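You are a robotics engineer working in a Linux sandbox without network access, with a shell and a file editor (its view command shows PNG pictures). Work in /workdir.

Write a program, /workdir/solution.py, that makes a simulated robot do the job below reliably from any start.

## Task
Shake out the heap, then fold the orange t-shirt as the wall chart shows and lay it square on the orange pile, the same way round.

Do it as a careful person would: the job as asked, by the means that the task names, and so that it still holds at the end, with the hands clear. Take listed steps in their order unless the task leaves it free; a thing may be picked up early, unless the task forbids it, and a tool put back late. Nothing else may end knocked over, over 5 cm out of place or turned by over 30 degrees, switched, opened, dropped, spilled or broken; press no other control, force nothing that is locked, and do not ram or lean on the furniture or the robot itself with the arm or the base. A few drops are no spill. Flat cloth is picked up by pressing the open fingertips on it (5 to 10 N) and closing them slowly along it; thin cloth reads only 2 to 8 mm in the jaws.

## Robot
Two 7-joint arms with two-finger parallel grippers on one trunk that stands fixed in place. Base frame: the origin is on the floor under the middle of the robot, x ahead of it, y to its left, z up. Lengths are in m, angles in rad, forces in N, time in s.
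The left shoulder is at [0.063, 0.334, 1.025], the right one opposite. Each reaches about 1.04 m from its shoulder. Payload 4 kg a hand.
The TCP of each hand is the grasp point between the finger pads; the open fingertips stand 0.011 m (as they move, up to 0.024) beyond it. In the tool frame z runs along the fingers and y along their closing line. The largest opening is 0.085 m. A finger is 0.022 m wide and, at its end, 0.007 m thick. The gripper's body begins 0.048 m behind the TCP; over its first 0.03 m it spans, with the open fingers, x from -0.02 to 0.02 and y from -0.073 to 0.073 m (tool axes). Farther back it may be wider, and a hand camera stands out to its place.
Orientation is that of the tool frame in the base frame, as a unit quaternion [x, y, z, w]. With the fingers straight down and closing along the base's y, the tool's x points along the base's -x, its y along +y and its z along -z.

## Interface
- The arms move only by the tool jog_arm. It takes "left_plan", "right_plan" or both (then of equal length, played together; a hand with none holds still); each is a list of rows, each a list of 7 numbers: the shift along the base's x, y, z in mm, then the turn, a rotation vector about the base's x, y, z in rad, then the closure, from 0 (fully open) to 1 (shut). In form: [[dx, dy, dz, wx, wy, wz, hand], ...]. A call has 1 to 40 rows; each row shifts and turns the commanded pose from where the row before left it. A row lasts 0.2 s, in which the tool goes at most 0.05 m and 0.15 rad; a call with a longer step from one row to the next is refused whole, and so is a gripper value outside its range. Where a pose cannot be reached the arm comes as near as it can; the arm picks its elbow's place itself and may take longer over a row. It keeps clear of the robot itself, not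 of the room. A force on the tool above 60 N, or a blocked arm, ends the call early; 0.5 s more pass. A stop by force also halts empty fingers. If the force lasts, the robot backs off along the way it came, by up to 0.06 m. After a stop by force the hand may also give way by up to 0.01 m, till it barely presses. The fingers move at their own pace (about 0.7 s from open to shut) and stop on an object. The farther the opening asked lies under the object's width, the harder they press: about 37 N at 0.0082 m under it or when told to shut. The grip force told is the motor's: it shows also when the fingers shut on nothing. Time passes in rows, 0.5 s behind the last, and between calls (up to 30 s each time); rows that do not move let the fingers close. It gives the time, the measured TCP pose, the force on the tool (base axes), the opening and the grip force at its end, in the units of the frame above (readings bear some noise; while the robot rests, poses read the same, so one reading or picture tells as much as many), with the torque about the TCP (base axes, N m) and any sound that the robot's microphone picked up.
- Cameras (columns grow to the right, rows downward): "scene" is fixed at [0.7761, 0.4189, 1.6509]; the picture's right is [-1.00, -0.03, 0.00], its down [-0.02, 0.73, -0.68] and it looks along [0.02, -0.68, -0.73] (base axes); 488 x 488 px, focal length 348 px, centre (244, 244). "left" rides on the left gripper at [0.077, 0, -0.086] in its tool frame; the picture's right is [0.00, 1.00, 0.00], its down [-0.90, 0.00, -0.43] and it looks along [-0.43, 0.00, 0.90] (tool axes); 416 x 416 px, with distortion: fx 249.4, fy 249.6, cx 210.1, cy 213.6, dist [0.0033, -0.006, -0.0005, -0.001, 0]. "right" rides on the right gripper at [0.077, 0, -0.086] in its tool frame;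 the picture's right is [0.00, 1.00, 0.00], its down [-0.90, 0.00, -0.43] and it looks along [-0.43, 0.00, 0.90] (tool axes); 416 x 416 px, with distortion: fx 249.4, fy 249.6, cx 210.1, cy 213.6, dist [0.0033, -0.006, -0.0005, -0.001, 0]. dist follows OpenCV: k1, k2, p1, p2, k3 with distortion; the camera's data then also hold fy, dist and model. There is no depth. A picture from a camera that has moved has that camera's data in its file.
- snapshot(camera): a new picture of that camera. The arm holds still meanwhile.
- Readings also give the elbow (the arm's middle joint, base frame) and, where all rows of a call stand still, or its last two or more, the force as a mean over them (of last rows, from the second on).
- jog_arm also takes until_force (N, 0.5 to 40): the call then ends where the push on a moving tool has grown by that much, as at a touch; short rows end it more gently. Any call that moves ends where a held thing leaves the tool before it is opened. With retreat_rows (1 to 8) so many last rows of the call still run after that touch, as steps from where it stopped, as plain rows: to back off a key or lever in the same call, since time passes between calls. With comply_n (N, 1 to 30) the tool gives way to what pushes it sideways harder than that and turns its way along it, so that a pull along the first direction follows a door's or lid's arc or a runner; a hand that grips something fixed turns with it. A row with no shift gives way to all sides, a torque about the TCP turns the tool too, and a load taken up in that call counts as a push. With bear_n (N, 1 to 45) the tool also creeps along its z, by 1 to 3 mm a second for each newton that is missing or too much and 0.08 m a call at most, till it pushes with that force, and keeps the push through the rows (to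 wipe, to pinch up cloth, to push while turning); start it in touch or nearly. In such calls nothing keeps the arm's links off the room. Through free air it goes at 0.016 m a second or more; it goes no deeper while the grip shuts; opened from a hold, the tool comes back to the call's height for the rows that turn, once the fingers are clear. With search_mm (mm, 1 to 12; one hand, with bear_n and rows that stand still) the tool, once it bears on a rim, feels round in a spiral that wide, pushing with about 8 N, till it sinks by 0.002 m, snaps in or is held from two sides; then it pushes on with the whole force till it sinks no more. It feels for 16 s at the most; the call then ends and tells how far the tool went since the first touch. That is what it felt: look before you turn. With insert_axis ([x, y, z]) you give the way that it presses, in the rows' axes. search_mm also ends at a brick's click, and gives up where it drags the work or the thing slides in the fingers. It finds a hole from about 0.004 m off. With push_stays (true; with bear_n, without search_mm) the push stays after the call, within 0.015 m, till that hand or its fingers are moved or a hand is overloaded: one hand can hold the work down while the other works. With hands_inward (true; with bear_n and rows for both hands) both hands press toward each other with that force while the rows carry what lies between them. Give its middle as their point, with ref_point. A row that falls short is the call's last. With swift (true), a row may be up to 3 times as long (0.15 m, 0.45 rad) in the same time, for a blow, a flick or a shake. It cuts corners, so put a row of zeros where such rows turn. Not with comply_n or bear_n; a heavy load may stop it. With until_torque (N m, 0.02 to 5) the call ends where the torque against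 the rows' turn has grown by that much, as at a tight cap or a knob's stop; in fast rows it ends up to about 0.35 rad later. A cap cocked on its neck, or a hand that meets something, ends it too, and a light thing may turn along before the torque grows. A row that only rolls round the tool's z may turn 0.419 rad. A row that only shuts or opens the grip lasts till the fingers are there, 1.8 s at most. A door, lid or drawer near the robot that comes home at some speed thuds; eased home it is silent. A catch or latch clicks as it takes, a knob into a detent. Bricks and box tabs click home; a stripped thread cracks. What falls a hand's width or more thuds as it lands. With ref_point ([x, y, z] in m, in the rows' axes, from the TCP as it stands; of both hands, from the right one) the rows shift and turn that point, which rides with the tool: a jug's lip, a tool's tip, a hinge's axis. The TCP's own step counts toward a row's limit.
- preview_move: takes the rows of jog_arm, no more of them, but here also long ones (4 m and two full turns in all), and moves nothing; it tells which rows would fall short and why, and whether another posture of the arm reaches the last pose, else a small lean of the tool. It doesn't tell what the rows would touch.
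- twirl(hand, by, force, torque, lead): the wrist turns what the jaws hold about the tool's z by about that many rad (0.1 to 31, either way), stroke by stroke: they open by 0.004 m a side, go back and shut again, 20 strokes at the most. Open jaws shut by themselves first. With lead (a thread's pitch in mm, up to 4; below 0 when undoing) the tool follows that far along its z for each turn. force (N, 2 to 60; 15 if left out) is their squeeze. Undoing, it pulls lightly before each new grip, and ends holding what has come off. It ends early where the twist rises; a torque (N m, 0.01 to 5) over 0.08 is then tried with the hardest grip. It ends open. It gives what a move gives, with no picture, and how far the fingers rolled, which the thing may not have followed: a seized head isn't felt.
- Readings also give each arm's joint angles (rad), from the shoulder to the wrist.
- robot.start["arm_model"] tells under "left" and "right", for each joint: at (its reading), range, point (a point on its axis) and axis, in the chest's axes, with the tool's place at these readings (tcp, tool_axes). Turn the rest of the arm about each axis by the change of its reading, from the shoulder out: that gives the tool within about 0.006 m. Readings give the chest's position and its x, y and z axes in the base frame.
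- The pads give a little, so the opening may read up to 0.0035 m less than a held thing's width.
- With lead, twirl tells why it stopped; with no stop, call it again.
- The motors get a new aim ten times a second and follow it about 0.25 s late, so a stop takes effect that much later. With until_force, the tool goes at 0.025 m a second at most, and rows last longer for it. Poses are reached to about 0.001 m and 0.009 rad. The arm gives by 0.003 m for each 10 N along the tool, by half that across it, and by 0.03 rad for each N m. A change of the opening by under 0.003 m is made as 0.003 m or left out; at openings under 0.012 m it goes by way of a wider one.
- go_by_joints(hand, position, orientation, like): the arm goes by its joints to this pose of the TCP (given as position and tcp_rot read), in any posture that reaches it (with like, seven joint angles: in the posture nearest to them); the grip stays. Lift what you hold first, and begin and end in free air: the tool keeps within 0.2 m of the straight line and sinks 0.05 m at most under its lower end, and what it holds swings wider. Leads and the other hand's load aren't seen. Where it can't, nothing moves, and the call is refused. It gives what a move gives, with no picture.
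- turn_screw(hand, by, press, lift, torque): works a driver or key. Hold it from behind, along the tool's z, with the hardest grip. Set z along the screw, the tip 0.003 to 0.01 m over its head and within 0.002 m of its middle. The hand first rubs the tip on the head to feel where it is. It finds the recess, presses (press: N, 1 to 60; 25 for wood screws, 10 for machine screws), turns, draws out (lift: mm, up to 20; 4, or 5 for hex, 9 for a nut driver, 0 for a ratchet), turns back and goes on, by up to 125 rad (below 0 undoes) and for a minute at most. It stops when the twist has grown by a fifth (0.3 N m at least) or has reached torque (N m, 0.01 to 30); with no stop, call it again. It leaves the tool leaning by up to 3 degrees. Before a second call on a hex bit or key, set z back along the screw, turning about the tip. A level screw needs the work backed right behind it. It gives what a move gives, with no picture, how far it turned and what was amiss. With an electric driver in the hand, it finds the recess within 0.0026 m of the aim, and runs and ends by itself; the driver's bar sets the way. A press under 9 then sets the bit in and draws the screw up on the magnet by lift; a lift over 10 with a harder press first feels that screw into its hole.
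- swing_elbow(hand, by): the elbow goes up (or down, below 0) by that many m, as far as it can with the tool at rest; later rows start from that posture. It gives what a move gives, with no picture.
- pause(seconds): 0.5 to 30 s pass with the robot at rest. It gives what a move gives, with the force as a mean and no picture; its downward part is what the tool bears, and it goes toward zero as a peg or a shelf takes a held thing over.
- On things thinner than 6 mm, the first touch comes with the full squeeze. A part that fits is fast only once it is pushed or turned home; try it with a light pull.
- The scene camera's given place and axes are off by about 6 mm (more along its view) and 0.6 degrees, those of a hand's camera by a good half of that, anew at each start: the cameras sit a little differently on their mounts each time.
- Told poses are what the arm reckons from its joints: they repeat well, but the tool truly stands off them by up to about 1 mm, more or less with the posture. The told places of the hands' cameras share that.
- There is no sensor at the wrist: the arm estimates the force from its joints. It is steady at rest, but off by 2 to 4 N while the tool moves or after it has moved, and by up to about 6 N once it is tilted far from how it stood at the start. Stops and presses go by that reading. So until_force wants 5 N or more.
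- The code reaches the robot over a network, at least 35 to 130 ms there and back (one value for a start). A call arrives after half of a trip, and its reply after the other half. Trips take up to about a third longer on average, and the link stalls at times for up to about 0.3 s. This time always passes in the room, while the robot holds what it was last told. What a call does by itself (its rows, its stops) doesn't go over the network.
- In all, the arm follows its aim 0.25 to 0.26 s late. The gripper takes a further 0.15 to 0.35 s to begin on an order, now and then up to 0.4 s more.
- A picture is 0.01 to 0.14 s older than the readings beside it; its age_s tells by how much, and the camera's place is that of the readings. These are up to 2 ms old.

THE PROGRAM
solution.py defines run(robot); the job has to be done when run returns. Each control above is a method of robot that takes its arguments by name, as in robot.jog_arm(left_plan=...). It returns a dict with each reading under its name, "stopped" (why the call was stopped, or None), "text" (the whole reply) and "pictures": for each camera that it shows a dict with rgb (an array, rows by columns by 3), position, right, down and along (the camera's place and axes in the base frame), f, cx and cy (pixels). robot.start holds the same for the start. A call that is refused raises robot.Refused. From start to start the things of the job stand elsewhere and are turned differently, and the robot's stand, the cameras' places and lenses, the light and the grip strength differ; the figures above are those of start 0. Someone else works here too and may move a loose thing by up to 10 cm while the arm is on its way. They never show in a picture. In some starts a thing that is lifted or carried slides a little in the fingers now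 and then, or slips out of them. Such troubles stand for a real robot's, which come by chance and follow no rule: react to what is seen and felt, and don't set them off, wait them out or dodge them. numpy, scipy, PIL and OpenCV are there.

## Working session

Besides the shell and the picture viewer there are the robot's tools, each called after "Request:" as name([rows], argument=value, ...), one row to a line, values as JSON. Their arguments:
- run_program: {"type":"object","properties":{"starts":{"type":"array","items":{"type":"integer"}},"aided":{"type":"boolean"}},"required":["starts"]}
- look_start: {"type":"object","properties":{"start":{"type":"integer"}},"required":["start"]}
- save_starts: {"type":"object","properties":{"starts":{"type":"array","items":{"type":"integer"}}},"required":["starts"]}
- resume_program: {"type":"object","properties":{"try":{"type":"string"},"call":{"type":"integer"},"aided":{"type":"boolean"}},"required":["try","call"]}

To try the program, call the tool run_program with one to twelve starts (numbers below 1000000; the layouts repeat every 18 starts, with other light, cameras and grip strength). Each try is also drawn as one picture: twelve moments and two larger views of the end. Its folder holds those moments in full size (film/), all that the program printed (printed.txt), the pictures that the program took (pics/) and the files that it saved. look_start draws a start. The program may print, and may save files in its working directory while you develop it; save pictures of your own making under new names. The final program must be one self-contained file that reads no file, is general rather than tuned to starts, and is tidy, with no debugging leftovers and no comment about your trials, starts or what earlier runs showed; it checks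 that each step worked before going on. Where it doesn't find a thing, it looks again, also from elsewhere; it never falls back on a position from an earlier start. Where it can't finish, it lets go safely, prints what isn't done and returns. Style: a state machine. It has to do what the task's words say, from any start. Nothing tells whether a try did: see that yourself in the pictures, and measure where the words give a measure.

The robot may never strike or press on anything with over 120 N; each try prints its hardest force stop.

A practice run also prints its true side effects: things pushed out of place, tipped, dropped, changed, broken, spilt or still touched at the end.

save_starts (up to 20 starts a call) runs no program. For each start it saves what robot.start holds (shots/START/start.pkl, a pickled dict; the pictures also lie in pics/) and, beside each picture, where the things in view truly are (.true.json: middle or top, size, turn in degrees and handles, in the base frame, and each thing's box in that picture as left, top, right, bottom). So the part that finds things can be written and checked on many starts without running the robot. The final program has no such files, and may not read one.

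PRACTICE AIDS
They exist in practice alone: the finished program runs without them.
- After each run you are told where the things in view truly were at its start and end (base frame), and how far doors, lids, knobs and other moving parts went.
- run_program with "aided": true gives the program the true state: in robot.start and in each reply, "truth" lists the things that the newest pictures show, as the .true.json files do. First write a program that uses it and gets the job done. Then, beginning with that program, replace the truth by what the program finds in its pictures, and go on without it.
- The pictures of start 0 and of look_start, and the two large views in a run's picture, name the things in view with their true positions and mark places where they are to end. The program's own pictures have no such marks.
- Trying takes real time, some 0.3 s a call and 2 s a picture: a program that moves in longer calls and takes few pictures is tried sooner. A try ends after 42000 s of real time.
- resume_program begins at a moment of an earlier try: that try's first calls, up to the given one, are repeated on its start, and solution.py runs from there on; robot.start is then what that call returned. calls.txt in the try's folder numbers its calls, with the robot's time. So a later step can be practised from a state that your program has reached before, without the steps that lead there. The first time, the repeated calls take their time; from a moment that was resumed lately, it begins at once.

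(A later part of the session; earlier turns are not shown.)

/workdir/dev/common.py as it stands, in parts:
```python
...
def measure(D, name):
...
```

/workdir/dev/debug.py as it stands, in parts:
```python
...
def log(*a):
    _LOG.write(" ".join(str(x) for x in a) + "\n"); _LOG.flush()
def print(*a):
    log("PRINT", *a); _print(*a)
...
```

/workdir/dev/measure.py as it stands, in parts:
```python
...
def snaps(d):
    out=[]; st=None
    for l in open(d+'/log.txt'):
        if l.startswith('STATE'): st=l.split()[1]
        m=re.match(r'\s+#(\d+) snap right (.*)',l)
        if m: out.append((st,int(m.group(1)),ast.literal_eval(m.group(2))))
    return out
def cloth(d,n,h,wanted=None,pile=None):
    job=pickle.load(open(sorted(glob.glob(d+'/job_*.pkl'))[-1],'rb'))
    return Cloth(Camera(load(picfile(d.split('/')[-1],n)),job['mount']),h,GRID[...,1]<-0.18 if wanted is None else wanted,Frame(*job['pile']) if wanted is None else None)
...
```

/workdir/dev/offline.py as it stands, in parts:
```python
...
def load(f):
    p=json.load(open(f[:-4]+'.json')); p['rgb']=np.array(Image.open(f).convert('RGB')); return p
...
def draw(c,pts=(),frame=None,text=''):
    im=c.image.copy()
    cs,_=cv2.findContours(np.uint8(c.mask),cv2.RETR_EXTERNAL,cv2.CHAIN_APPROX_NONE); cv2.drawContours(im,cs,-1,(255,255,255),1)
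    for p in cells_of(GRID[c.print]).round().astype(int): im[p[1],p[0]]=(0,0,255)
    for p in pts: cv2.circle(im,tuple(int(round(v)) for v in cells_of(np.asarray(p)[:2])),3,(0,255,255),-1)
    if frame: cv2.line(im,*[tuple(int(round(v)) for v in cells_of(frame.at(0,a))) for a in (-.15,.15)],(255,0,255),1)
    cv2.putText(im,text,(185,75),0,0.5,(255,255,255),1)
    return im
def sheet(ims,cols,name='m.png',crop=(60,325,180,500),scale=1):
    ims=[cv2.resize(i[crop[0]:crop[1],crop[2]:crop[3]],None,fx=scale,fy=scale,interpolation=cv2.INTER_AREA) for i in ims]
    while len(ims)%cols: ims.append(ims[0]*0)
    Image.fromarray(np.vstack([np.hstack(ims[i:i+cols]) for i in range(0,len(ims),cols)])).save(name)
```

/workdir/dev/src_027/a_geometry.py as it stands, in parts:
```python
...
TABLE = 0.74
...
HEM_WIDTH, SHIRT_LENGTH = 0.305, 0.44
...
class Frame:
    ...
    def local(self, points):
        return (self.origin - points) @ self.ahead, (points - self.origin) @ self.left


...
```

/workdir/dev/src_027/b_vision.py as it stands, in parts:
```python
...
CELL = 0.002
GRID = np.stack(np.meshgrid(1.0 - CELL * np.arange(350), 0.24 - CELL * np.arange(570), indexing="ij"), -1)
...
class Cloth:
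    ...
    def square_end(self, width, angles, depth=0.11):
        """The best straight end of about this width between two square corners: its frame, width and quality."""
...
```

View /workdir/m.png

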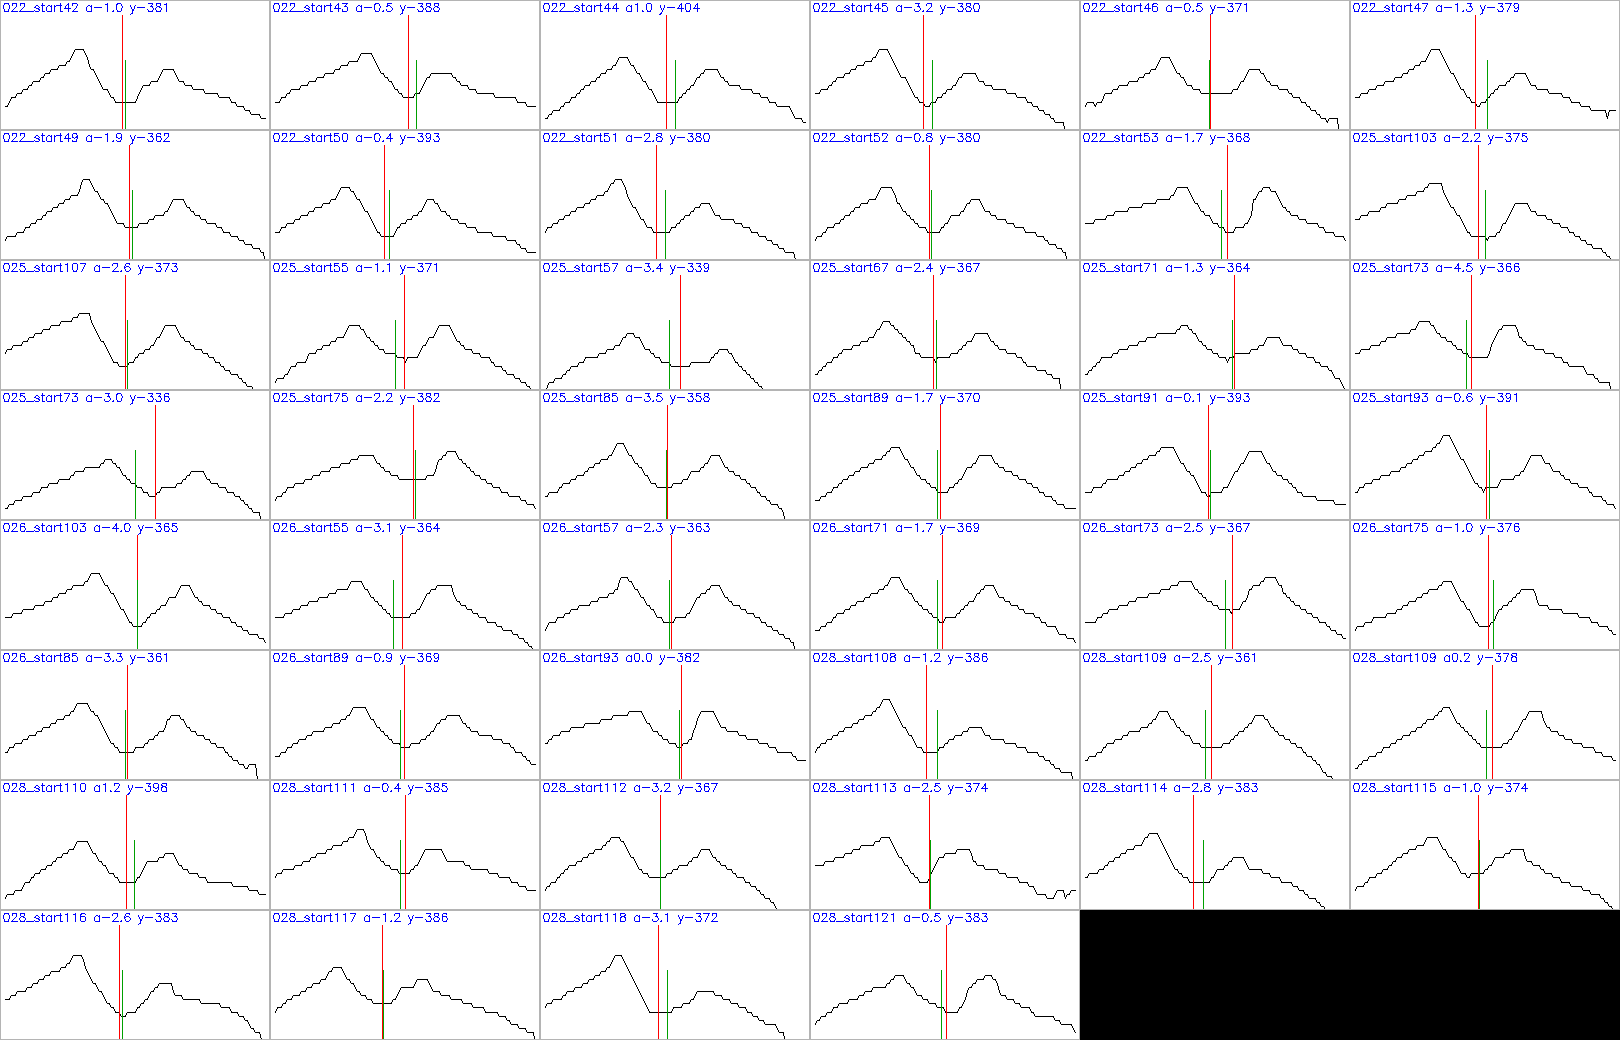

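```bash
cd /workdir; python3 - <<'EOF'
import pickle,numpy as np
from scipy.spatial import ConvexHull
P=pickle.load(open('tmp/prof.pkl','rb')); R=[]
for nm,A,prof,n,sd,ang,neck in P:
    m=abs(A)<.095; a,p=A[m],prof[m]
    w=np.minimum(np.maximum.accumulate(p),np.maximum.accumulate(p[::-1])[::-1])-p
    pts=np.r_[np.c_[a,p],[[a[0],-1],[a[-1],-1]]]; v=np.sort([i for i in ConvexHull(pts).vertices if i<len(a)])
    h=np.interp(a,a[v],p[v])-p
    # template: tips at +-45 minus the middle
    C=np.arange(-.04,.0401,.001); f=lambda x:np.interp(x,A,prof)
    u=np.arange(-.05,.0501,.002); k=-np.cos(u/.05*np.pi); k-=k.mean()
    t=C[np.argmax([f(c+u)@k for c in C])]
    h2=np.maximum(h-.003,0)
    R.append([n,a@w/w.sum(),a@h/h.sum(),a@h2/h2.sum(),t,sd,w.sum()*.002*1e3,h.sum()*.002*1e3])
R=np.array(R)*1e3
for k,nm in enumerate(['water','hull','hull-3','template','sides'],1):
    e=R[:,k]-R[:,0]; print(nm,e.mean().round(1),e.std().round(1),e.min().round(0),e.max().round(0))
print(np.sort(R[:,6]).round(0)); print(np.sort(R[:,7]).round(0))
EOF
sed -n 1,40p dev/offline.py; cat dev/picmap.py; grep -n "REFUSED" -B3 -A2 runs/028_start112/log.txt | cut -c1-220
```

```text
water 1.2 4.3 -9.0 8.0
hull 2.4 5.0 -10.0 13.0
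hull-3 -0.4 3.2 -9.0 7.0
template -1.1 3.6 -11.0 5.0
sides 0.4 6.6 -20.0 12.0
[ 356.  396.  412.  428.  472.  476.  492.  496.  512.  516.  520.  548.
  576.  580.  612.  612.  620.  632.  636.  652.  660.  676.  676.  680.
  712.  712.  728.  736.  740.  744.  744.  756.  780.  820.  828.  848.
  852.  860.  864.  872.  888.  888.  912.  936.  968. 1060.]
[ 822.  844.  846.  850.  860.  870.  892.  932.  960.  960.  980. 1030.
 1046. 1046. 1052. 1056. 1062. 1064. 1068. 1084. 1114. 1116. 1120. 1122.
 1146. 1170. 1182. 1194. 1196. 1196. 1206. 1212. 1214. 1216. 1228. 1240.
 1244. 1244. 1254. 1258. 1270. 1276. 1288. 1360. 1366. 1372.]
import json,glob,re,ast,sys,time
from PIL import Image
exec(open('/workdir/src/a_geometry.py').read()+open('/workdir/src/b_vision.py').read())
def load(f):
    p=json.load(open(f[:-4]+'.json')); p['rgb']=np.array(Image.open(f).convert('RGB')); return p
def truth_pile(s):
    T=json.load(open(glob.glob('/workdir/shots/%d/pics/*scene.true.json'%(s%18))[0])); T=T if isinstance(T,list) else T.get('things',T)
    t=[t for t in T if t['name'].startswith('folded')][0]; a=np.radians(t['yaw']+90)
    return Frame(np.array(t['centre'][:2])+heading(a)*0.1125,a)
def draw(c,pts=(),frame=None,text=''):
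    im=c.image.copy()
    cs,_=cv2.findContours(np.uint8(c.mask),cv2.RETR_EXTERNAL,cv2.CHAIN_APPROX_NONE); cv2.drawContours(im,cs,-1,(255,255,255),1)
    for p in cells_of(GRID[c.print]).round().astype(int): im[p[1],p[0]]=(0,0,255)
    for p in pts: cv2.circle(im,tuple(int(round(v)) for v in cells_of(np.asarray(p)[:2])),3,(0,255,255),-1)
    if frame: cv2.line(im,*[tuple(int(round(v)) for v in cells_of(frame.at(0,a))) for a in (-.15,.15)],(255,0,255),1)
    cv2.putText(im,text,(185,75),0,0.5,(255,255,255),1)
    return im
def sheet(ims,cols,name='m.png',crop=(60,325,180,500),scale=1):
    ims=[cv2.resize(i[crop[0]:crop[1],crop[2]:crop[3]],None,fx=scale,fy=scale,interpolation=cv2.INTER_AREA) for i in ims]
    while len(ims)%cols: ims.append(ims[0]*0)
    Image.fromarray(np.vstack([np.hstack(ims[i:i+cols]) for i in range(0,len(ims),cols)])).save(name)
import glob,re
def picfile(run,n):
    """the right-camera picture of my call number n"""
    d='/workdir/runs/'+run
    ns=[int(m.group(1)) for m in re.finditer(r'#(\d+) snap right',open(d+'/log.txt').read())]
    fs=[f for f in sorted(glob.glob(d+'/pics/*_right.png')) if not f.endswith('000_right.png')]
    return fs[ns.index(n)] if len(ns)==len(fs) else fs[ns.index(n)]
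239-  #191 [3796/529] travel<clear_hands | r [0.394, -0.4, 1.18] F[0, 2, 0] w85.2 q[-0.3, -0.2, 0.0, 1.7, -0.1, 1.2, 0.3]
240-PRINT The shirt lies folded on the pile.
241-mount [ 0.8  2.4 -2.7 -3.3 -1.3 -2.9] true pile [([0.695, -0.03, 0.771], -64.0), ([0.702, -0.025, 0.75], -66.0)]
242:      ! REFUSED go_by_joints it found no way there; nothing moved
243-  #192 [3799/534] travel<side_look | r [0.724, -0.299, 0.908] F[-1, -1, 2] w85.2 q[-0.4, 1.5, -0.1, 0.1, -1.0, 2.0, 1.8]
244-      ! right hand out of reach, approached as far as the arm can: row 17 (row 17: joint 4 at its end (1 is at the shoulder); short by 0.015 m and 0.07 rad)
```

```bash
cd /workdir; cat > dev/t7.py <<'EOF'
exec(open('/workdir/dev/measure.py').read().split("if __name__")[0])
from multiprocessing import Pool
def one(d):
    out=[]
    S=snaps(d)
    for i,s in enumerate(S):
        if s[0]!='assess' or (i+1<len(S) and S[i+1][0]=='assess'): continue
        c=cloth(d,s[1],TABLE+.004)
        if c.area<.07: continue
        hem,w,q=c.square_end(HEM_WIDTH,np.arange(-0.7, 0.71, 0.087))
        if q<.965 or abs(w-HEM_WIDTH)>.03: continue
        k=np.array(s[2]['own_corners'])[:,:2]; de,ac=hem.local(k)
        _,_,st,mid=cv2.connectedComponentsWithStats(np.uint8(c.print)); ar=st[1:,4]*CELL**2
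        pd=hem.local(GRID[c.print])[0]
        out.append((d.split('/')[-1],s[1],'down' if ac[0]>ac[1] else 'UP',c.area,ar.max() if len(ar) else 0,ar.sum(),(pd<.235).sum()*CELL**2,np.percentile(pd,2) if len(pd) else 0,de[:2].round(2),draw(c,frame=hem,text='%s #%d %s'%(d.split('/')[-1],s[1],'down' if ac[0]>ac[1] else 'UP'))))
    return out
with Pool(8) as p: R=sum(p.map(one,sorted(glob.glob('/workdir/runs/02[12568]_*'))),[])
pickle.dump(R,open('/workdir/tmp/front.pkl','wb'))
for kind in ('UP','down'):
    r=sorted([x for x in R if x[2]==kind],key=lambda x:x[4]); print(kind,len(r))
    for x in (r[:12] if kind=='UP' else r[-12:]): print('  ',x[0],x[1],'area %.3f big %.4f all %.4f <235 %.4f mindepth %.3f'%x[3:8],x[8])
u=sorted([x for x in R if x[2]=='UP'],key=lambda x:x[4])[:5]; dn=sorted([x for x in R if x[2]=='down'],key=lambda x:x[4])[-5:]
sheet([x[-1] for x in u+dn],5,'/workdir/m.png')
EOF
nproc; time python3 dev/t7.py
```

```text
2
UP 22
   022_start42 42 area 0.100 big 0.0008 all 0.0009 <235 0.0009 mindepth 0.184 [0.01 0.  ]
   025_start55 111 area 0.097 big 0.0023 all 0.0023 <235 0.0023 mindepth 0.185 [0. 0.]
   028_start121 108 area 0.106 big 0.0027 all 0.0037 <235 0.0025 mindepth 0.204 [0.01 0.02]
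   028_start114 94 area 0.126 big 0.0027 all 0.0040 <235 0.0027 mindepth 0.197 [0.01 0.01]
   022_start45 75 area 0.128 big 0.0028 all 0.0041 <235 0.0027 mindepth 0.198 [0. 0.]
   022_start51 75 area 0.124 big 0.0028 all 0.0042 <235 0.0028 mindepth 0.197 [0.   0.01]
   022_start48 56 area 0.123 big 0.0028 all 0.0041 <235 0.0028 mindepth 0.189 [ 0.01 -0.  ]
   028_start117 77 area 0.130 big 0.0028 all 0.0042 <235 0.0028 mindepth 0.199 [0.   0.02]
   028_start118 77 area 0.127 big 0.0028 all 0.0042 <235 0.0028 mindepth 0.196 [0.   0.01]
   028_start115 76 area 0.133 big 0.0028 all 0.0043 <235 0.0028 mindepth 0.200 [0.   0.01]
   028_start112 76 area 0.129 big 0.0028 all 0.0042 <235 0.0028 mindepth 0.198 [ 0. -0.]
   022_start50 75 area 0.131 big 0.0029 all 0.0042 <235 0.0028 mindepth 0.200 [-0.    0.01]
down 58
   028_start110 100 area 0.129 big 0.0000 all 0.0000 <235 0.0000 mindepth 0.000 [0.   0.01]
   028_start111 76 area 0.128 big 0.0000 all 0.0000 <235 0.0000 mindepth 0.000 [-0.    0.01]
   028_start112 120 area 0.131 big 0.0000 all 0.0000 <235 0.0000 mindepth 0.000 [ 0. -0.]
   028_start113 121 area 0.131 big 0.0000 all 0.0000 <235 0.0000 mindepth 0.000 [0. 0.]
   028_start114 137 area 0.133 big 0.0000 all 0.0000 <235 0.0000 mindepth 0.000 [-0.  0.]
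   028_start115 120 area 0.127 big 0.0000 all 0.0000 <235 0.0000 mindepth 0.000 [0. 0.]
   028_start116 99 area 0.124 big 0.0000 all 0.0000 <235 0.0000 mindepth 0.000 [ 0. -0.]
   028_start117 120 area 0.129 big 0.0000 all 0.0000 <235 0.0000 mindepth 0.000 [ 0.01 -0.  ]
   028_start118 119 area 0.134 big 0.0000 all 0.0000 <235 0.0000 mindepth 0.000 [0.01 0.01]
   028_start121 56 area 0.121 big 0.0000 all 0.0000 <235 0.0000 mindepth 0.000 [0.01 0.02]
   028_start121 192 area 0.074 big 0.0006 all 0.0012 <235 0.0012 mindepth 0.168 [0.   0.02]
   028_start121 136 area 0.085 big 0.0007 all 0.0013 <235 0.0008 mindepth 0.217 [0.01 0.02]
real	0m10.151s
user	0m16.651s
sys	0m1.067s
```

View /workdir/m.png

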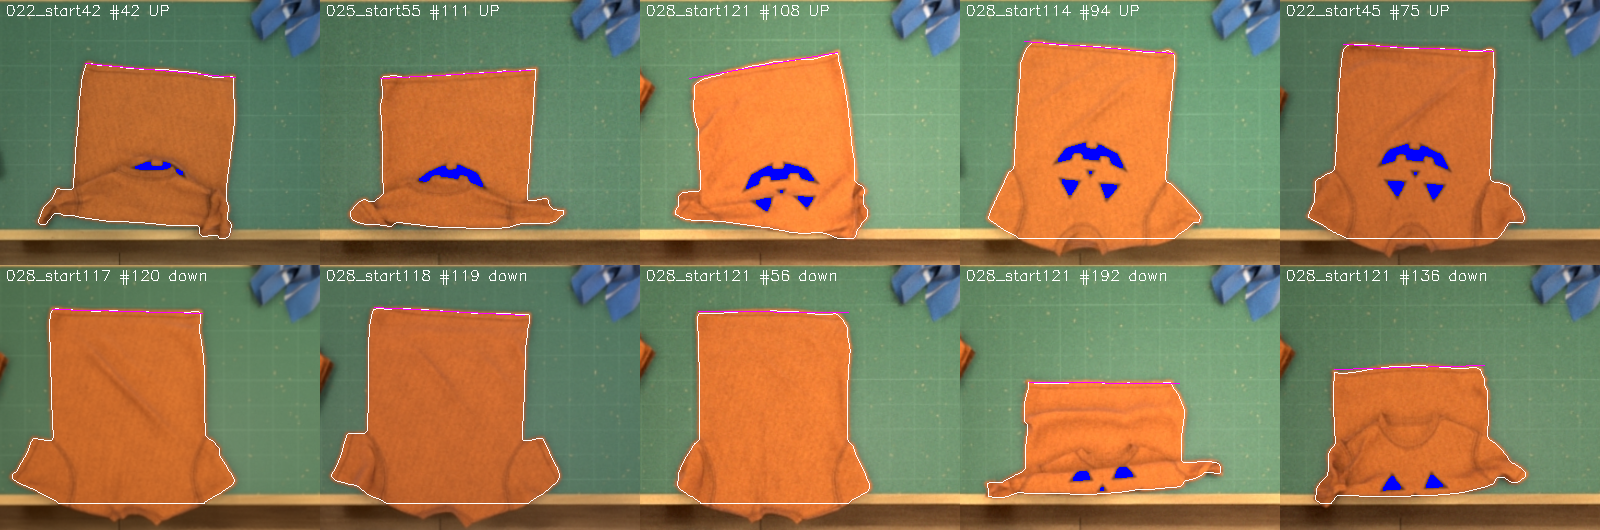

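```bash
cd /workdir; for d in runs/02[12568]_*; do python3 - "$d" <<'EOF'
import sys,re,numpy as np
d=sys.argv[1]; t=open(d+'/log.txt').read()
P=np.array([list(map(float,m)) for m in re.findall(r'pile=F\((\S+) (\S+) (\S+)deg',t)])
if len(P) and (np.ptp(P[:,:2],axis=0).max()>.012 or np.ptp(P[:,2])>4): print(d,'pile',P[0],P[-1],np.ptp(P,axis=0).round(3))
EOF
done; echo; grep -h "^PRINT [a-z_ ]*:" runs/02[2568]_*/log.txt | cut -c1-140 | sort | uniq -c; echo; grep -h -B1 "held thing left" runs/02[2568]_*/log.txt | grep -v "^--" | sed 's/.*\] \([a-z_<]*\) |.*/\1/' | cut -c1-200 | sort | uniq -c; head -20 runs/028_start108/calls.txt; cat runs/028_start108/printed.txt; ls runs/028_start108 | head -80 | tr '\n' ' '
```

```text
      2 PRINT fold_hem: stopped in row 2 (right hand): the held thing left the tool; the commanded pose is now the measured one
      1 PRINT fold_hem: stopped in row 4 (right hand): the held thing left the tool; the commanded pose is now the measured one
      1 PRINT spread: the left hand does not hold the shirt

      2       ! stopped in row 2 (right hand): the held thing left the tool; the commanded pose is now the measured one
      1       ! stopped in row 4 (right hand): the held thing left the tool; the commanded pose is now the measured one
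      1    = fold_hem -> None hem=F(0.776 -0.312 -5deg) _=0.001 depth=0.085 pile=F(0.722 -0.063 -13deg)
      1    = fold_hem -> None hem=F(0.780 -0.319 -6deg) _=0.002 depth=0.030 pile=F(0.761 -0.078 -26deg)
      1    = fold_hem -> None pile=F(0.810 0.034 4deg)
      2 PRINT fold_hem: stopped in row 2 (right hand): the held thing left the tool; the commanded pose is now the measured one
      1 PRINT fold_hem: stopped in row 4 (right hand): the held thing left the tool; the commanded pose is now the measured one
      1 carry<fold_hem
      2 fold_hem
1 8.0 s go_by_joints
2 13.2 s go_by_joints
3 14.1 s jog_arm
4 14.2 s snapshot
5 18.9 s go_by_joints
6 19.9 s jog_arm
7 20.2 s snapshot
8 23.1 s go_by_joints
9 24.0 s jog_arm
10 24.1 s snapshot
11 25.3 s jog_arm
12 25.3 s snapshot
13 28.3 s go_by_joints
14 29.2 s jog_arm
15 29.3 s snapshot
16 31.8 s go_by_joints
17 33.9 s jog_arm
18 37.5 s jog_arm
19 40.6 s jog_arm
20 48.4 s jog_arm
The shirt lies folded on the pile.
calls.txt film film.png job_000_survey.pkl job_012_shake_out.pkl job_022_open_up.pkl job_035_assess.pkl job_042_spread.pkl job_049_assess.pkl job_056_swap_sleeves.pkl job_063_open_up.pkl job_077_assess.pkl job_084_spread.pkl job_091_assess.pkl job_098_fold_left.pkl job_107_slide_over.pkl job_116_slide_over.pkl job_120_fold_right.pkl job_126_fold_hem.pkl job_137_turn_over.pkl job_153_inspect.pkl log.txt pics printed.txt solution.py v012_survey.png v015_shake_out.png v025_open_up.png v042_assess.png v056_assess.png v067_open_up.png v084_assess.png v098_assess.png v101_fold_left.png v111_slide_over.png v120_slide_over.png v130_fold_hem.png v141_turn_over.png v144_turn_over.png v157_inspect.png 
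```

```bash
cd /workdir; cat dev/dry.py dev/ed.py; sed -n 1,60p runs/028_start108/log.txt | cut -c1-200
```

```text
import pickle,os,json,numpy as np
from PIL import Image
os.chdir('/workdir'); src=''.join(open('src/'+f).read() for f in sorted(os.listdir('src')) if f.endswith('.py')); exec(compile(src,'solution','exec'))
def load(f):
    p=json.load(open(f[:-4]+'.json')); p['rgb']=np.array(Image.open(f).convert('RGB')); return p
class Fake:
    class Refused(Exception): pass
    def __init__(s):
        s.start=pickle.load(open('shots/1/start.pkl','rb')); s.R={k:v for k,v in s.start.items() if k!='pictures'}; s.R.update(stopped=None,text=''); s.pics=[]; s.rows=0; s.log=[]
    def check(s,h):
        z=Rot.from_quat(s.R[h+'_tcp_rot']).apply([0,0,1]); p=np.array(s.R[h+'_position']); w=p-WRIST*z; d=np.linalg.norm(w-SHOULDER[h])
        s.log.append((h,d,w[0],p,s.gap()))
    def chain(s,h):
        z=Rot.from_quat(s.R[h+'_tcp_rot']).apply([0,0,1]); p=np.array(s.R[h+'_position']); w=p-WRIST*z; v=w-SHOULDER[h]; d=min(np.linalg.norm(v),.733)
        lift=np.arctan2(np.hypot(*v[:2]),v[2])-np.arccos((UPPER_ARM**2+d*d-FOREARM**2)/(2*UPPER_ARM*d))
        e=SHOULDER[h]+UPPER_ARM*np.array([*(np.sin(lift)*unit(v[:2])),np.cos(lift)])
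        return np.vstack([np.linspace(a,b,12) for a,b in ((SHOULDER[h],e),(e,w),(w,p-.09*z))])
    def gap(s):
        a,b=s.chain('left'),s.chain('right'); return np.linalg.norm(a[:,None]-b,axis=-1).min()
    def jog_arm(s,**k):
        for i in range(max(len(k.get(h+'_plan',[])) for h in HANDS)):
            for h,r in [(h,k[h+'_plan'][i]) for h in HANDS if h+'_plan' in k]:
                m=3 if k.get('swift') else 1
                assert np.linalg.norm(r[:3])<=50*m and np.linalg.norm(r[3:6])<=.15*m,r
                s.R[h+'_position']=list(np.array(s.R[h+'_position'])+np.array(r[:3])/1000); s.R[h+'_tcp_rot']=(Rot.from_rotvec(r[3:6])*Rot.from_quat(s.R[h+'_tcp_rot'])).as_quat(); s.R[h+'_grip_width']=max(.003,(1-r[6])*.0852); s.check(h)
        s.rows+=max(len(k.get(h+'_plan',[])) for h in HANDS); json.dumps(k)
        return dict(s.R)
    def go_by_joints(s,hand,position,orientation,like):
        s.R[hand+'_position']=position; s.R[hand+'_tcp_rot']=orientation; s.check(hand)
        if max(abs(like[k]) for k in (0,2,4,6))>2.8 or abs(like[5])>1.9: print('  posture',hand,np.round(like,1))
        return dict(s.R)
    def snapshot(s,camera):
        f=s.pics.pop(0) if len(s.pics)>1 else s.pics[0]
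        return dict(pictures={camera:load('runs/'+f+'_right.png')})
r=Fake(); j=Job(r)
def do(name,*pics):
    r.pics=list(pics); r.rows=0; r.log=[]
    n=getattr(j,name)()
    print(name,'->',getattr(n,'__name__',n),'rows',r.rows,'gap %.3f'%min([l[4] for l in r.log]+[9]),*['%s d %.3f..%.3f wx %.2f z %.3f'%(h,min(l[1] for l in r.log if l[0]==h),max(l[1] for l in r.log if l[0]==h),min(l[2] for l in r.log if l[0]==h),min(l[3][2] for l in r.log if l[0]==h)) for h in HANDS if any(l[0]==h for l in r.log)])
if __name__=='__main__':
    exec(open('dev/dry_steps.py').read())
def sub(f,a,b,n=1):
    s=open(f).read(); assert s.count(a)>=1,(f,a); assert n==0 or s.count(a)==n,(f,a,s.count(a)); open(f,'w').write(s.replace(a,b))
A,B,C,D=('/workdir/src/'+n for n in ('a_geometry.py','b_vision.py','c_arms.py','d_job.py'))
START 108 3
STATE survey at #0 [0/0]
  #1 [4/8] travel<picture | l [0.45, 0.3, 1.001] F[1, 0, 0] w85.1 q[0.2, 0.1, 0.1, 2.0, 0.0, 0.8, -0.1]
  #2 [7/13] travel<picture | r [0.508, -0.322, 1.13] F[-1, 2, 0] w85.1 q[0.3, 0.1, 0.1, 1.6, 0.4, 1.2, -1.0]
  #3 [8/14] picture<survey | r [0.507, -0.322, 1.13] F[-1, 2, 0] w85.1 q[0.3, 0.1, 0.1, 1.6, 0.4, 1.2, -1.0]
  #4 snap right {'own_corners':[[0.445,-0.345,0.741],[0.517,-0.336,0.741],[0.573,-0.439,0.741],[0.469,-0.264,0.741]],'neck':[0.608,-0.363,0.745],'lies_open':0.21,'top_z':0.851}
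  #5 [11/19] travel<picture | r [0.394, -0.4, 1.18] F[-1, 2, 0] w85.1 q[-0.3, -0.2, 0.0, 1.7, -0.1, 1.2, 0.3]
  #6 [11/20] picture<survey | r [0.394, -0.4, 1.179] F[-1, 2, 1] w85.1 q[-0.3, -0.2, 0.0, 1.7, -0.1, 1.2, 0.3]
  #7 snap right {'own_corners':[[0.445,-0.345,0.741],[0.517,-0.336,0.741],[0.573,-0.439,0.741],[0.469,-0.264,0.741]],'neck':[0.608,-0.363,0.745],'lies_open':0.21,'top_z':0.851}
  #8 [13/23] travel<picture | r [0.492, -0.091, 1.079] F[-1, 3, 0] w85.1 q[0.5, 0.1, -0.1, 1.7, 0.1, 0.9, -0.2]
  #9 [14/24] picture<survey | r [0.492, -0.091, 1.079] F[-1, 3, 0] w85.1 q[0.5, 0.1, -0.1, 1.7, 0.1, 0.9, -0.2]
  #10 snap right {'own_corners':[[0.445,-0.345,0.741],[0.517,-0.336,0.741],[0.573,-0.439,0.741],[0.469,-0.264,0.741]],'neck':[0.608,-0.363,0.745],'lies_open':0.21,'top_z':0.851}
  #11 [15/25] picture<see_pile | r [0.492, -0.091, 1.079] F[-1, 3, 0] w85.1 q[0.5, 0.1, -0.1, 1.7, 0.1, 0.9, -0.2]
  #12 snap right {'own_corners':[[0.445,-0.345,0.741],[0.517,-0.336,0.741],[0.573,-0.439,0.741],[0.469,-0.264,0.741]],'neck':[0.608,-0.363,0.745],'lies_open':0.21,'top_z':0.851}
   = survey -> shake_out pile=F(0.729 0.036 6deg)
STATE shake_out at #12 [16/25]
  #13 [17/28] travel<picture | r [0.394, -0.4, 1.18] F[-1, 3, 1] w85.1 q[-0.3, -0.2, 0.0, 1.7, -0.2, 1.2, 0.4]
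  #14 [18/29] picture<see_shirt | r [0.394, -0.4, 1.18] F[-1, 3, 0] w85.1 q[-0.3, -0.2, 0.0, 1.7, -0.1, 1.2, 0.3]
  #15 snap right {'own_corners':[[0.445,-0.345,0.741],[0.517,-0.336,0.741],[0.573,-0.439,0.741],[0.469,-0.264,0.741]],'neck':[0.608,-0.363,0.745],'lies_open':0.21,'top_z':0.851}
  #16 [19/32] travel<come_down | r [0.462, -0.26, 0.881] F[-1, 2, -2] w85.1 q[0.2, 0.4, -0.0, 1.9, 0.0, 0.8, 0.0]
  #17 [24/34] come_down<pinch | r [0.462, -0.26, 0.771] F[-2, 1, 0] w47.4 q[0.2, 0.7, -0.0, 2.0, 0.0, 0.5, 0.0]
  #18 [82/38] pinch<shake_out | r [0.463, -0.261, 0.769] F[2, 0, 6] w5.2 q[0.2, 0.7, 0.0, 2.0, 0.0, 0.5, -0.0]
  #19 [137/41] carry<shake_and_lay | r [0.605, -0.25, 1.277] F[0, 4, -1] w5.2 q[0.2, 0.2, 0.0, 1.1, 0.1, 1.3, -0.2]
  #20 [236/48] shake<shake_and_lay | r [0.604, -0.25, 1.278] F[0, 3, -1] w5.2 q[0.2, 0.2, 0.0, 1.1, 0.1, 1.3, -0.2]
  #21 [290/52] carry<shake_and_lay | r [0.56, -0.66, 0.775] F[-1, 2, 1] w5.2 q[-0.5, 1.0, 0.1, 1.2, -0.1, 1.0, 0.7]
  #22 [320/54] let_go<shake_and_lay | r [0.558, -0.659, 0.894] F[-1, 3, 0] w40.3 q[-0.5, 0.8, 0.2, 1.1, -0.1, 1.2, 0.7]
   = shake_out -> open_up shirt=Cloth(0.029 p3) middle=[0.529,-0.343] place=[0.462,-0.26] pile=F(0.729 0.036 6deg)
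STATE open_up at #22 [320/54]
  #23 [322/58] travel<picture | r [0.394, -0.4, 1.18] F[-1, 3, 0] w40.3 q[-0.3, -0.2, 0.0, 1.7, -0.1, 1.2, 0.3]
  #24 [323/60] picture<see_shirt | r [0.394, -0.4, 1.18] F[-1, 3, 0] w85.1 q[-0.3, -0.2, 0.0, 1.7, -0.1, 1.2, 0.3]
  #25 snap right {'own_corners':[[0.534,-0.409,0.761],[0.597,-0.408,0.745],[0.585,-0.331,0.741],[0.566,-0.646,0.757]],'neck':[0.656,-0.526,0.755],'lies_open':0.34,'top_z':0.792}
  #26 [326/63] travel<come_down | r [0.602, -0.656, 0.88] F[-1, 1, 0] w85.1 q[-0.5, 0.9, 0.0, 1.0, -0.0, 1.3, 0.0]
  #27 [329/68] travel<come_down | l [0.596, -0.34, 0.883] F[1, 2, 0] w85.1 q[0.9, 1.3, -0.0, 0.3, 0.0, 1.1, 0.0]
  #28 [337/71] come_down<pinch | l [0.596, -0.34, 0.773] F[2, 2, -2] w50.3 q[0.9, 1.3, -0.0, 0.5, 0.0, 0.9, 0.0] | r [0.602, -0.656, 0.77] F[1, 2, 0] w50.3 q[-0.5, 1.0, 0.0, 1.1, -0.0, 1.0, 0.0]
  #29 [417/76] pinch<take_tips | l [0.597, -0.343, 0.768] F[0, 1, 7] w3.7 q[0.9, 1.3, -0.0, 0.5, 0.0, 0.8, 0.0] | r [0.604, -0.657, 0.768] F[-1, 1, 8] w4.4 q[-0.5, 1.0, 0.0, 1.1, -0.0, 1.0, 0.0]
  #30 [470/79] carry<open_up | l [0.637, -0.225, 1.163] F[1, 2, -2] w3.3 q[0.7, 0.6, -0.1, 1.0, 0.0, 0.7, 0.2] | r [0.631, -0.529, 1.168] F[-2, 3, 0] w4.4 q[-0.3, 0.1, 0.1, 1.7, 0.1, 0.4, -0.4]
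  #31 [516/82] carry<open_up | l [0.635, -0.181, 1.164] F[2, -1, -2] w3.3 q[0.6, 0.6, -0.2, 1.1, -0.0, 0.6, 0.3] | r [0.632, -0.575, 1.167] F[-2, 5, 0] w4.4 q[-0.4, 0.2, -0.0, 1.6, -0.1, 0.4, -0.1]
      ! stopped in row 2 (left hand): the force on the tool changed by as much as was asked; the commanded pose now lies on the row's line, as far along as the tool got
  #32 [529/82] carry<open_up | l [0.638, -0.189, 1.173] F[1, 1, -2] w3.3 q[0.6, 0.6, -0.1, 1.1, 0.0, 0.6, 0.2] | r [0.631, -0.569, 1.175] F[1, 4, -1] w4.4 q[-0.3, 0.2, 0.1, 1.6, 0.1, 0.5, -0.3]
  #33 [578/85] shake<open_up | l [0.636, -0.19, 1.175] F[1, 0, -3] w3.3 q[0.6, 0.6, -0.1, 1.1, 0.0, 0.6, 0.2] | r [0.632, -0.568, 1.175] F[-1, 4, 1] w4.4 q[-0.4, 0.2, -0.0, 1.6, 0.1, 0.5, -0.3]
  #34 [633/89] carry<open_up | l [0.462, -0.204, 0.776] F[1, -2, 0] w3.3 q[0.9, 1.1, -0.0, 0.8, 0.0, 1.2, -0.0] | r [0.458, -0.577, 0.778] F[0, 5, 0] w4.4 q[-0.6, 0.7, -0.1, 1.8, 0.1, 0.6, -0.1]
  #35 [666/92] let_go<open_up | l [0.462, -0.204, 0.897] F[0, 1, 0] w40.3 q[0.9, 1.0, -0.0, 0.7, 0.0, 1.4, -0.0] | r [0.459, -0.577, 0.898] F[-2, 2, -1] w40.3 q[-0.6, 0.5, -0.1, 1.7, 0.1, 1.0, -0.0]
   = open_up -> assess shirt=Cloth(0.049 p0) turn=-0.001 more=0.110 pair=Pair(0.371 -0.00) pile=F(0.729 0.036 6deg)
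STATE assess at #35 [666/92]
  #36 [668/96] travel<picture | l [0.45, 0.301, 1.0] F[1, 0, 0] w40.3 q[0.2, 0.1, 0.1, 2.0, 0.0, 0.8, -0.1]
  #37 [671/100] travel<picture | r [0.492, -0.091, 1.08] F[0, 4, 0] w40.3 q[0.5, 0.1, -0.1, 1.7, 0.1, 0.9, -0.2]
  #38 [672/101] picture<see_pile | r [0.492, -0.091, 1.079] F[0, 4, 0] w85.1 q[0.5, 0.1, -0.1, 1.7, 0.1, 0.9, -0.2]
  #39 snap right {'own_corners':[[0.725,-0.594,0.744],[0.744,-0.292,0.753],[0.447,-0.188,0.76],[0.417,-0.558,0.764]],'neck':[0.54,-0.416,0.746],'lies_open':0.68,'top_z':0.788}
  #40 [674/104] travel<picture | r [0.394, -0.4, 1.179] F[-1, 3, 2] w85.1 q[-0.3, -0.2, 0.0, 1.7, -0.1, 1.2, 0.4]
  #41 [674/105] picture<see_shirt | r [0.394, -0.4, 1.179] F[-1, 3, 2] w85.1 q[-0.3, -0.2, 0.0, 1.7, -0.1, 1.2, 0.4]
  #42 snap right {'own_corners':[[0.725,-0.594,0.744],[0.744,-0.292,0.753],[0.447,-0.188,0.76],[0.417,-0.558,0.764]],'neck':[0.54,-0.416,0.746],'lies_open':0.68,'top_z':0.788}
   = assess -> spread shirt=Cloth(0.099 p0) hem=F(0.735 -0.438 -3deg) width=0.314 quality=0.998 in_place=False smooth=False pile=F(0.729 0.036 6deg)
STATE spread at #42 [675/105]
  #43 [678/110] travel<come_down | r [0.71, -0.577, 0.881] F[-1, 1, -1] w85.1 q[-0.4, 1.1, 0.1, 0.5, -0.1, 1.5, 0.3]
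  #44 [681/114] travel<come_down | l [0.719, -0.296, 0.883] F[2, 2, 0] w40.3 q[0.7, 1.3, -0.0, 0.4, 0.0, 0.8, -0.0]
  #45 [693/117] come_down<pinch | l [0.719, -0.296, 0.771] F[2, 0, -1] w47.4 q[0.7, 1.4, -0.0, 0.5, 0.0, 0.6, -0.0] | r [0.71, -0.577, 0.771] F[-2, 0, -1] w47.4 q[-0.3, 1.2, 0.1, 0.7, -0.1, 1.3, 0.3]
  #46 [761/122] pinch<spread | l [0.719, -0.302, 0.766] F[1, -2, 7] w4.1 q[0.7, 1.4, -0.0, 0.5, 0.0, 0.6, 0.0] | r [0.712, -0.575, 0.767] F[-2, 5, 7] w4.8 q[-0.3, 1.2, 0.1, 0.7, -0.1, 1.3, 0.3]
  #47 [807/126] carry<spread | l [0.348, -0.24, 1.218] F[1, -2, -2] w4.1 q[1.1, 0.4, -0.1, 1.0, 0.1, 1.2, -0.5] | r [0.339, -0.511, 1.224] F[-1, 4, 0] w4.4 q[-0.4, -0.4, 0.1, 1.7, 0.1, 1.2, 0.6]
  #48 [860/130] carry<spread | l [0.753, -0.244, 0.767] F[-2, -1, 3] w4.1 q[0.7, 1.4, -0.1, 0.5, 0.1, 0.6, -0.0] | r [0.76, -0.518, 0.769] F[0, 4, 0] w4.4 q[-0.2, 1.3, 0.1, 0.5, -0.1, 1.3, 0.3]
  #49 [896/134] brush_off<spread | l [0.733, -0.226, 0.874] F[2, 2, -1] w29.6 q[0.7, 1.1, -0.1, 0.7, 0.1, 0.6, -0.0] | r [0.757, -0.517, 0.888] F[-2, 2, 0] w29.6 q[-0.2, 1.2, 0.1, 0.3, -0.1, 1.6, 0.3]
```

```bash
cd /workdir; grep -n "STATE\|snap" runs/025_start55/log.txt | cut -c1-190 | sed -n 6,32p; ls runs/025_start55/film runs/025_start55/pics | head -70 | tr '\n' ' '
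```

```text
16:STATE shake_out at #12 [18/25]
19:  #15 snap right {'own_corners':[[0.528,-0.293,0.741],[0.548,-0.343,0.742],[0.531,-0.453,0.741],[0.463,-0.297,0.741]],'neck':[0.52,-0.367,0.796],'lies_open':0.18,'top_z':0.857}
28:STATE open_up at #22 [374/56]
31:  #25 snap right {'own_corners':[[0.67,-0.284,0.743],[0.578,-0.413,0.742],[0.561,-0.675,0.749],[0.589,-0.264,0.741]],'neck':[0.538,-0.492,0.742],'lies_open':0.36,'top_z':0.793}
44:STATE assess at #35 [890/100]
48:  #39 snap right {'own_corners':[[0.757,-0.08,0.755],[0.601,-0.331,0.742],[0.384,-0.175,0.642],[0.597,0.139,0.741]],'neck':[0.455,-0.032,0.742],'lies_open':0.65,'top_z':0.792}
51:  #42 snap right {'own_corners':[[0.757,-0.08,0.755],[0.601,-0.331,0.742],[0.384,-0.175,0.642],[0.597,0.139,0.741]],'neck':[0.455,-0.032,0.742],'lies_open':0.65,'top_z':0.792}
54:  #45 snap right {'own_corners':[[0.757,-0.08,0.755],[0.601,-0.331,0.742],[0.384,-0.175,0.642],[0.597,0.139,0.741]],'neck':[0.455,-0.032,0.742],'lies_open':0.65,'top_z':0.792}
56:STATE open_up at #45 [941/117]
58:  #47 snap right {'own_corners':[[0.757,-0.08,0.755],[0.601,-0.331,0.742],[0.384,-0.175,0.642],[0.597,0.139,0.741]],'neck':[0.455,-0.032,0.742],'lies_open':0.65,'top_z':0.792}
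71:STATE assess at #57 [1261/155]
75:  #61 snap right {'own_corners':[[0.46,-0.558,0.764],[0.671,-0.537,0.742],[0.761,-0.226,0.754],[0.572,-0.254,0.764]],'neck':[0.575,-0.262,0.744],'lies_open':0.64,'top_z':0.784}
78:  #64 snap right {'own_corners':[[0.46,-0.558,0.764],[0.671,-0.537,0.742],[0.761,-0.226,0.754],[0.572,-0.254,0.764]],'neck':[0.575,-0.262,0.744],'lies_open':0.64,'top_z':0.784}
81:  #67 snap right {'own_corners':[[0.46,-0.558,0.764],[0.671,-0.537,0.742],[0.761,-0.226,0.754],[0.572,-0.254,0.764]],'neck':[0.575,-0.262,0.744],'lies_open':0.64,'top_z':0.784}
83:STATE open_up at #67 [1273/172]
85:  #69 snap right {'own_corners':[[0.46,-0.558,0.764],[0.671,-0.537,0.742],[0.761,-0.226,0.754],[0.572,-0.254,0.764]],'neck':[0.575,-0.262,0.744],'lies_open':0.64,'top_z':0.784}
98:STATE assess at #79 [1728/213]
102:  #83 snap right {'own_corners':[[0.456,-0.686,0.759],[0.6,-0.481,0.762],[0.482,-0.181,0.75],[0.628,-0.556,0.743]],'neck':[0.567,-0.305,0.746],'lies_open':0.5,'top_z':0.775}
105:  #86 snap right {'own_corners':[[0.456,-0.686,0.759],[0.6,-0.481,0.762],[0.482,-0.181,0.75],[0.628,-0.556,0.743]],'neck':[0.567,-0.305,0.746],'lies_open':0.5,'top_z':0.775}
108:  #89 snap right {'own_corners':[[0.456,-0.686,0.759],[0.6,-0.481,0.762],[0.482,-0.181,0.75],[0.628,-0.556,0.743]],'neck':[0.567,-0.305,0.746],'lies_open':0.5,'top_z':0.775}
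110:STATE open_up at #89 [1742/230]
112:  #91 snap right {'own_corners':[[0.456,-0.686,0.759],[0.6,-0.481,0.762],[0.482,-0.181,0.75],[0.628,-0.556,0.743]],'neck':[0.567,-0.305,0.746],'lies_open':0.5,'top_z':0.775}
125:STATE assess at #101 [2087/262]
129:  #105 snap right {'own_corners':[[0.741,-0.553,0.742],[0.722,-0.244,0.755],[0.48,-0.211,0.773],[0.462,-0.605,0.753]],'neck':[0.508,-0.36,0.749],'lies_open':0.66,'top_z':0.777}
132:  #108 snap right {'own_corners':[[0.741,-0.553,0.742],[0.722,-0.244,0.755],[0.48,-0.211,0.773],[0.462,-0.605,0.753]],'neck':[0.508,-0.36,0.749],'lies_open':0.66,'top_z':0.777}
135:  #111 snap right {'own_corners':[[0.741,-0.553,0.742],[0.722,-0.244,0.755],[0.48,-0.211,0.773],[0.462,-0.605,0.753]],'neck':[0.508,-0.36,0.749],'lies_open':0.66,'top_z':0.777}
137:STATE swap_sleeves at #111 [2102/279]
runs/025_start55/film: 00_0s.png 01_25s.png 02_56s.png 03_89s.png 04_116s.png 05_145s.png 06_198s.png 07_250s.png 08_316s.png 09_403s.png 10_505s.png 11_616s.png  runs/025_start55/pics: 000_left.json 000_left.png 000_right.json 000_right.png 000_scene.json 000_scene.png 006_right.json 006_right.png 010_right.json 010_right.png 013_right.json 013_right.png 016_right.json 016_right.png 019_right.json 019_right.png 034_right.json 034_right.png 054_right.json 054_right.png 057_right.json 057_right.png 061_right.json 061_right.png 063_right.json 063_right.png 083_right.json 083_right.png 086_right.json 086_right.png 089_right.json 089_right.png 091_right.json 091_right.png 110_right.json 110_right.png 113_right.json 113_right.png 116_right.json 116_right.png 118_right.json 118_right.png 135_right.json 135_right.png 138_right.json 138_right.png 141_right.json 141_right.png 155_right.json 155_right.png 171_right.json 171_right.png 174_right.json 174_right.png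 177_right.json 
```

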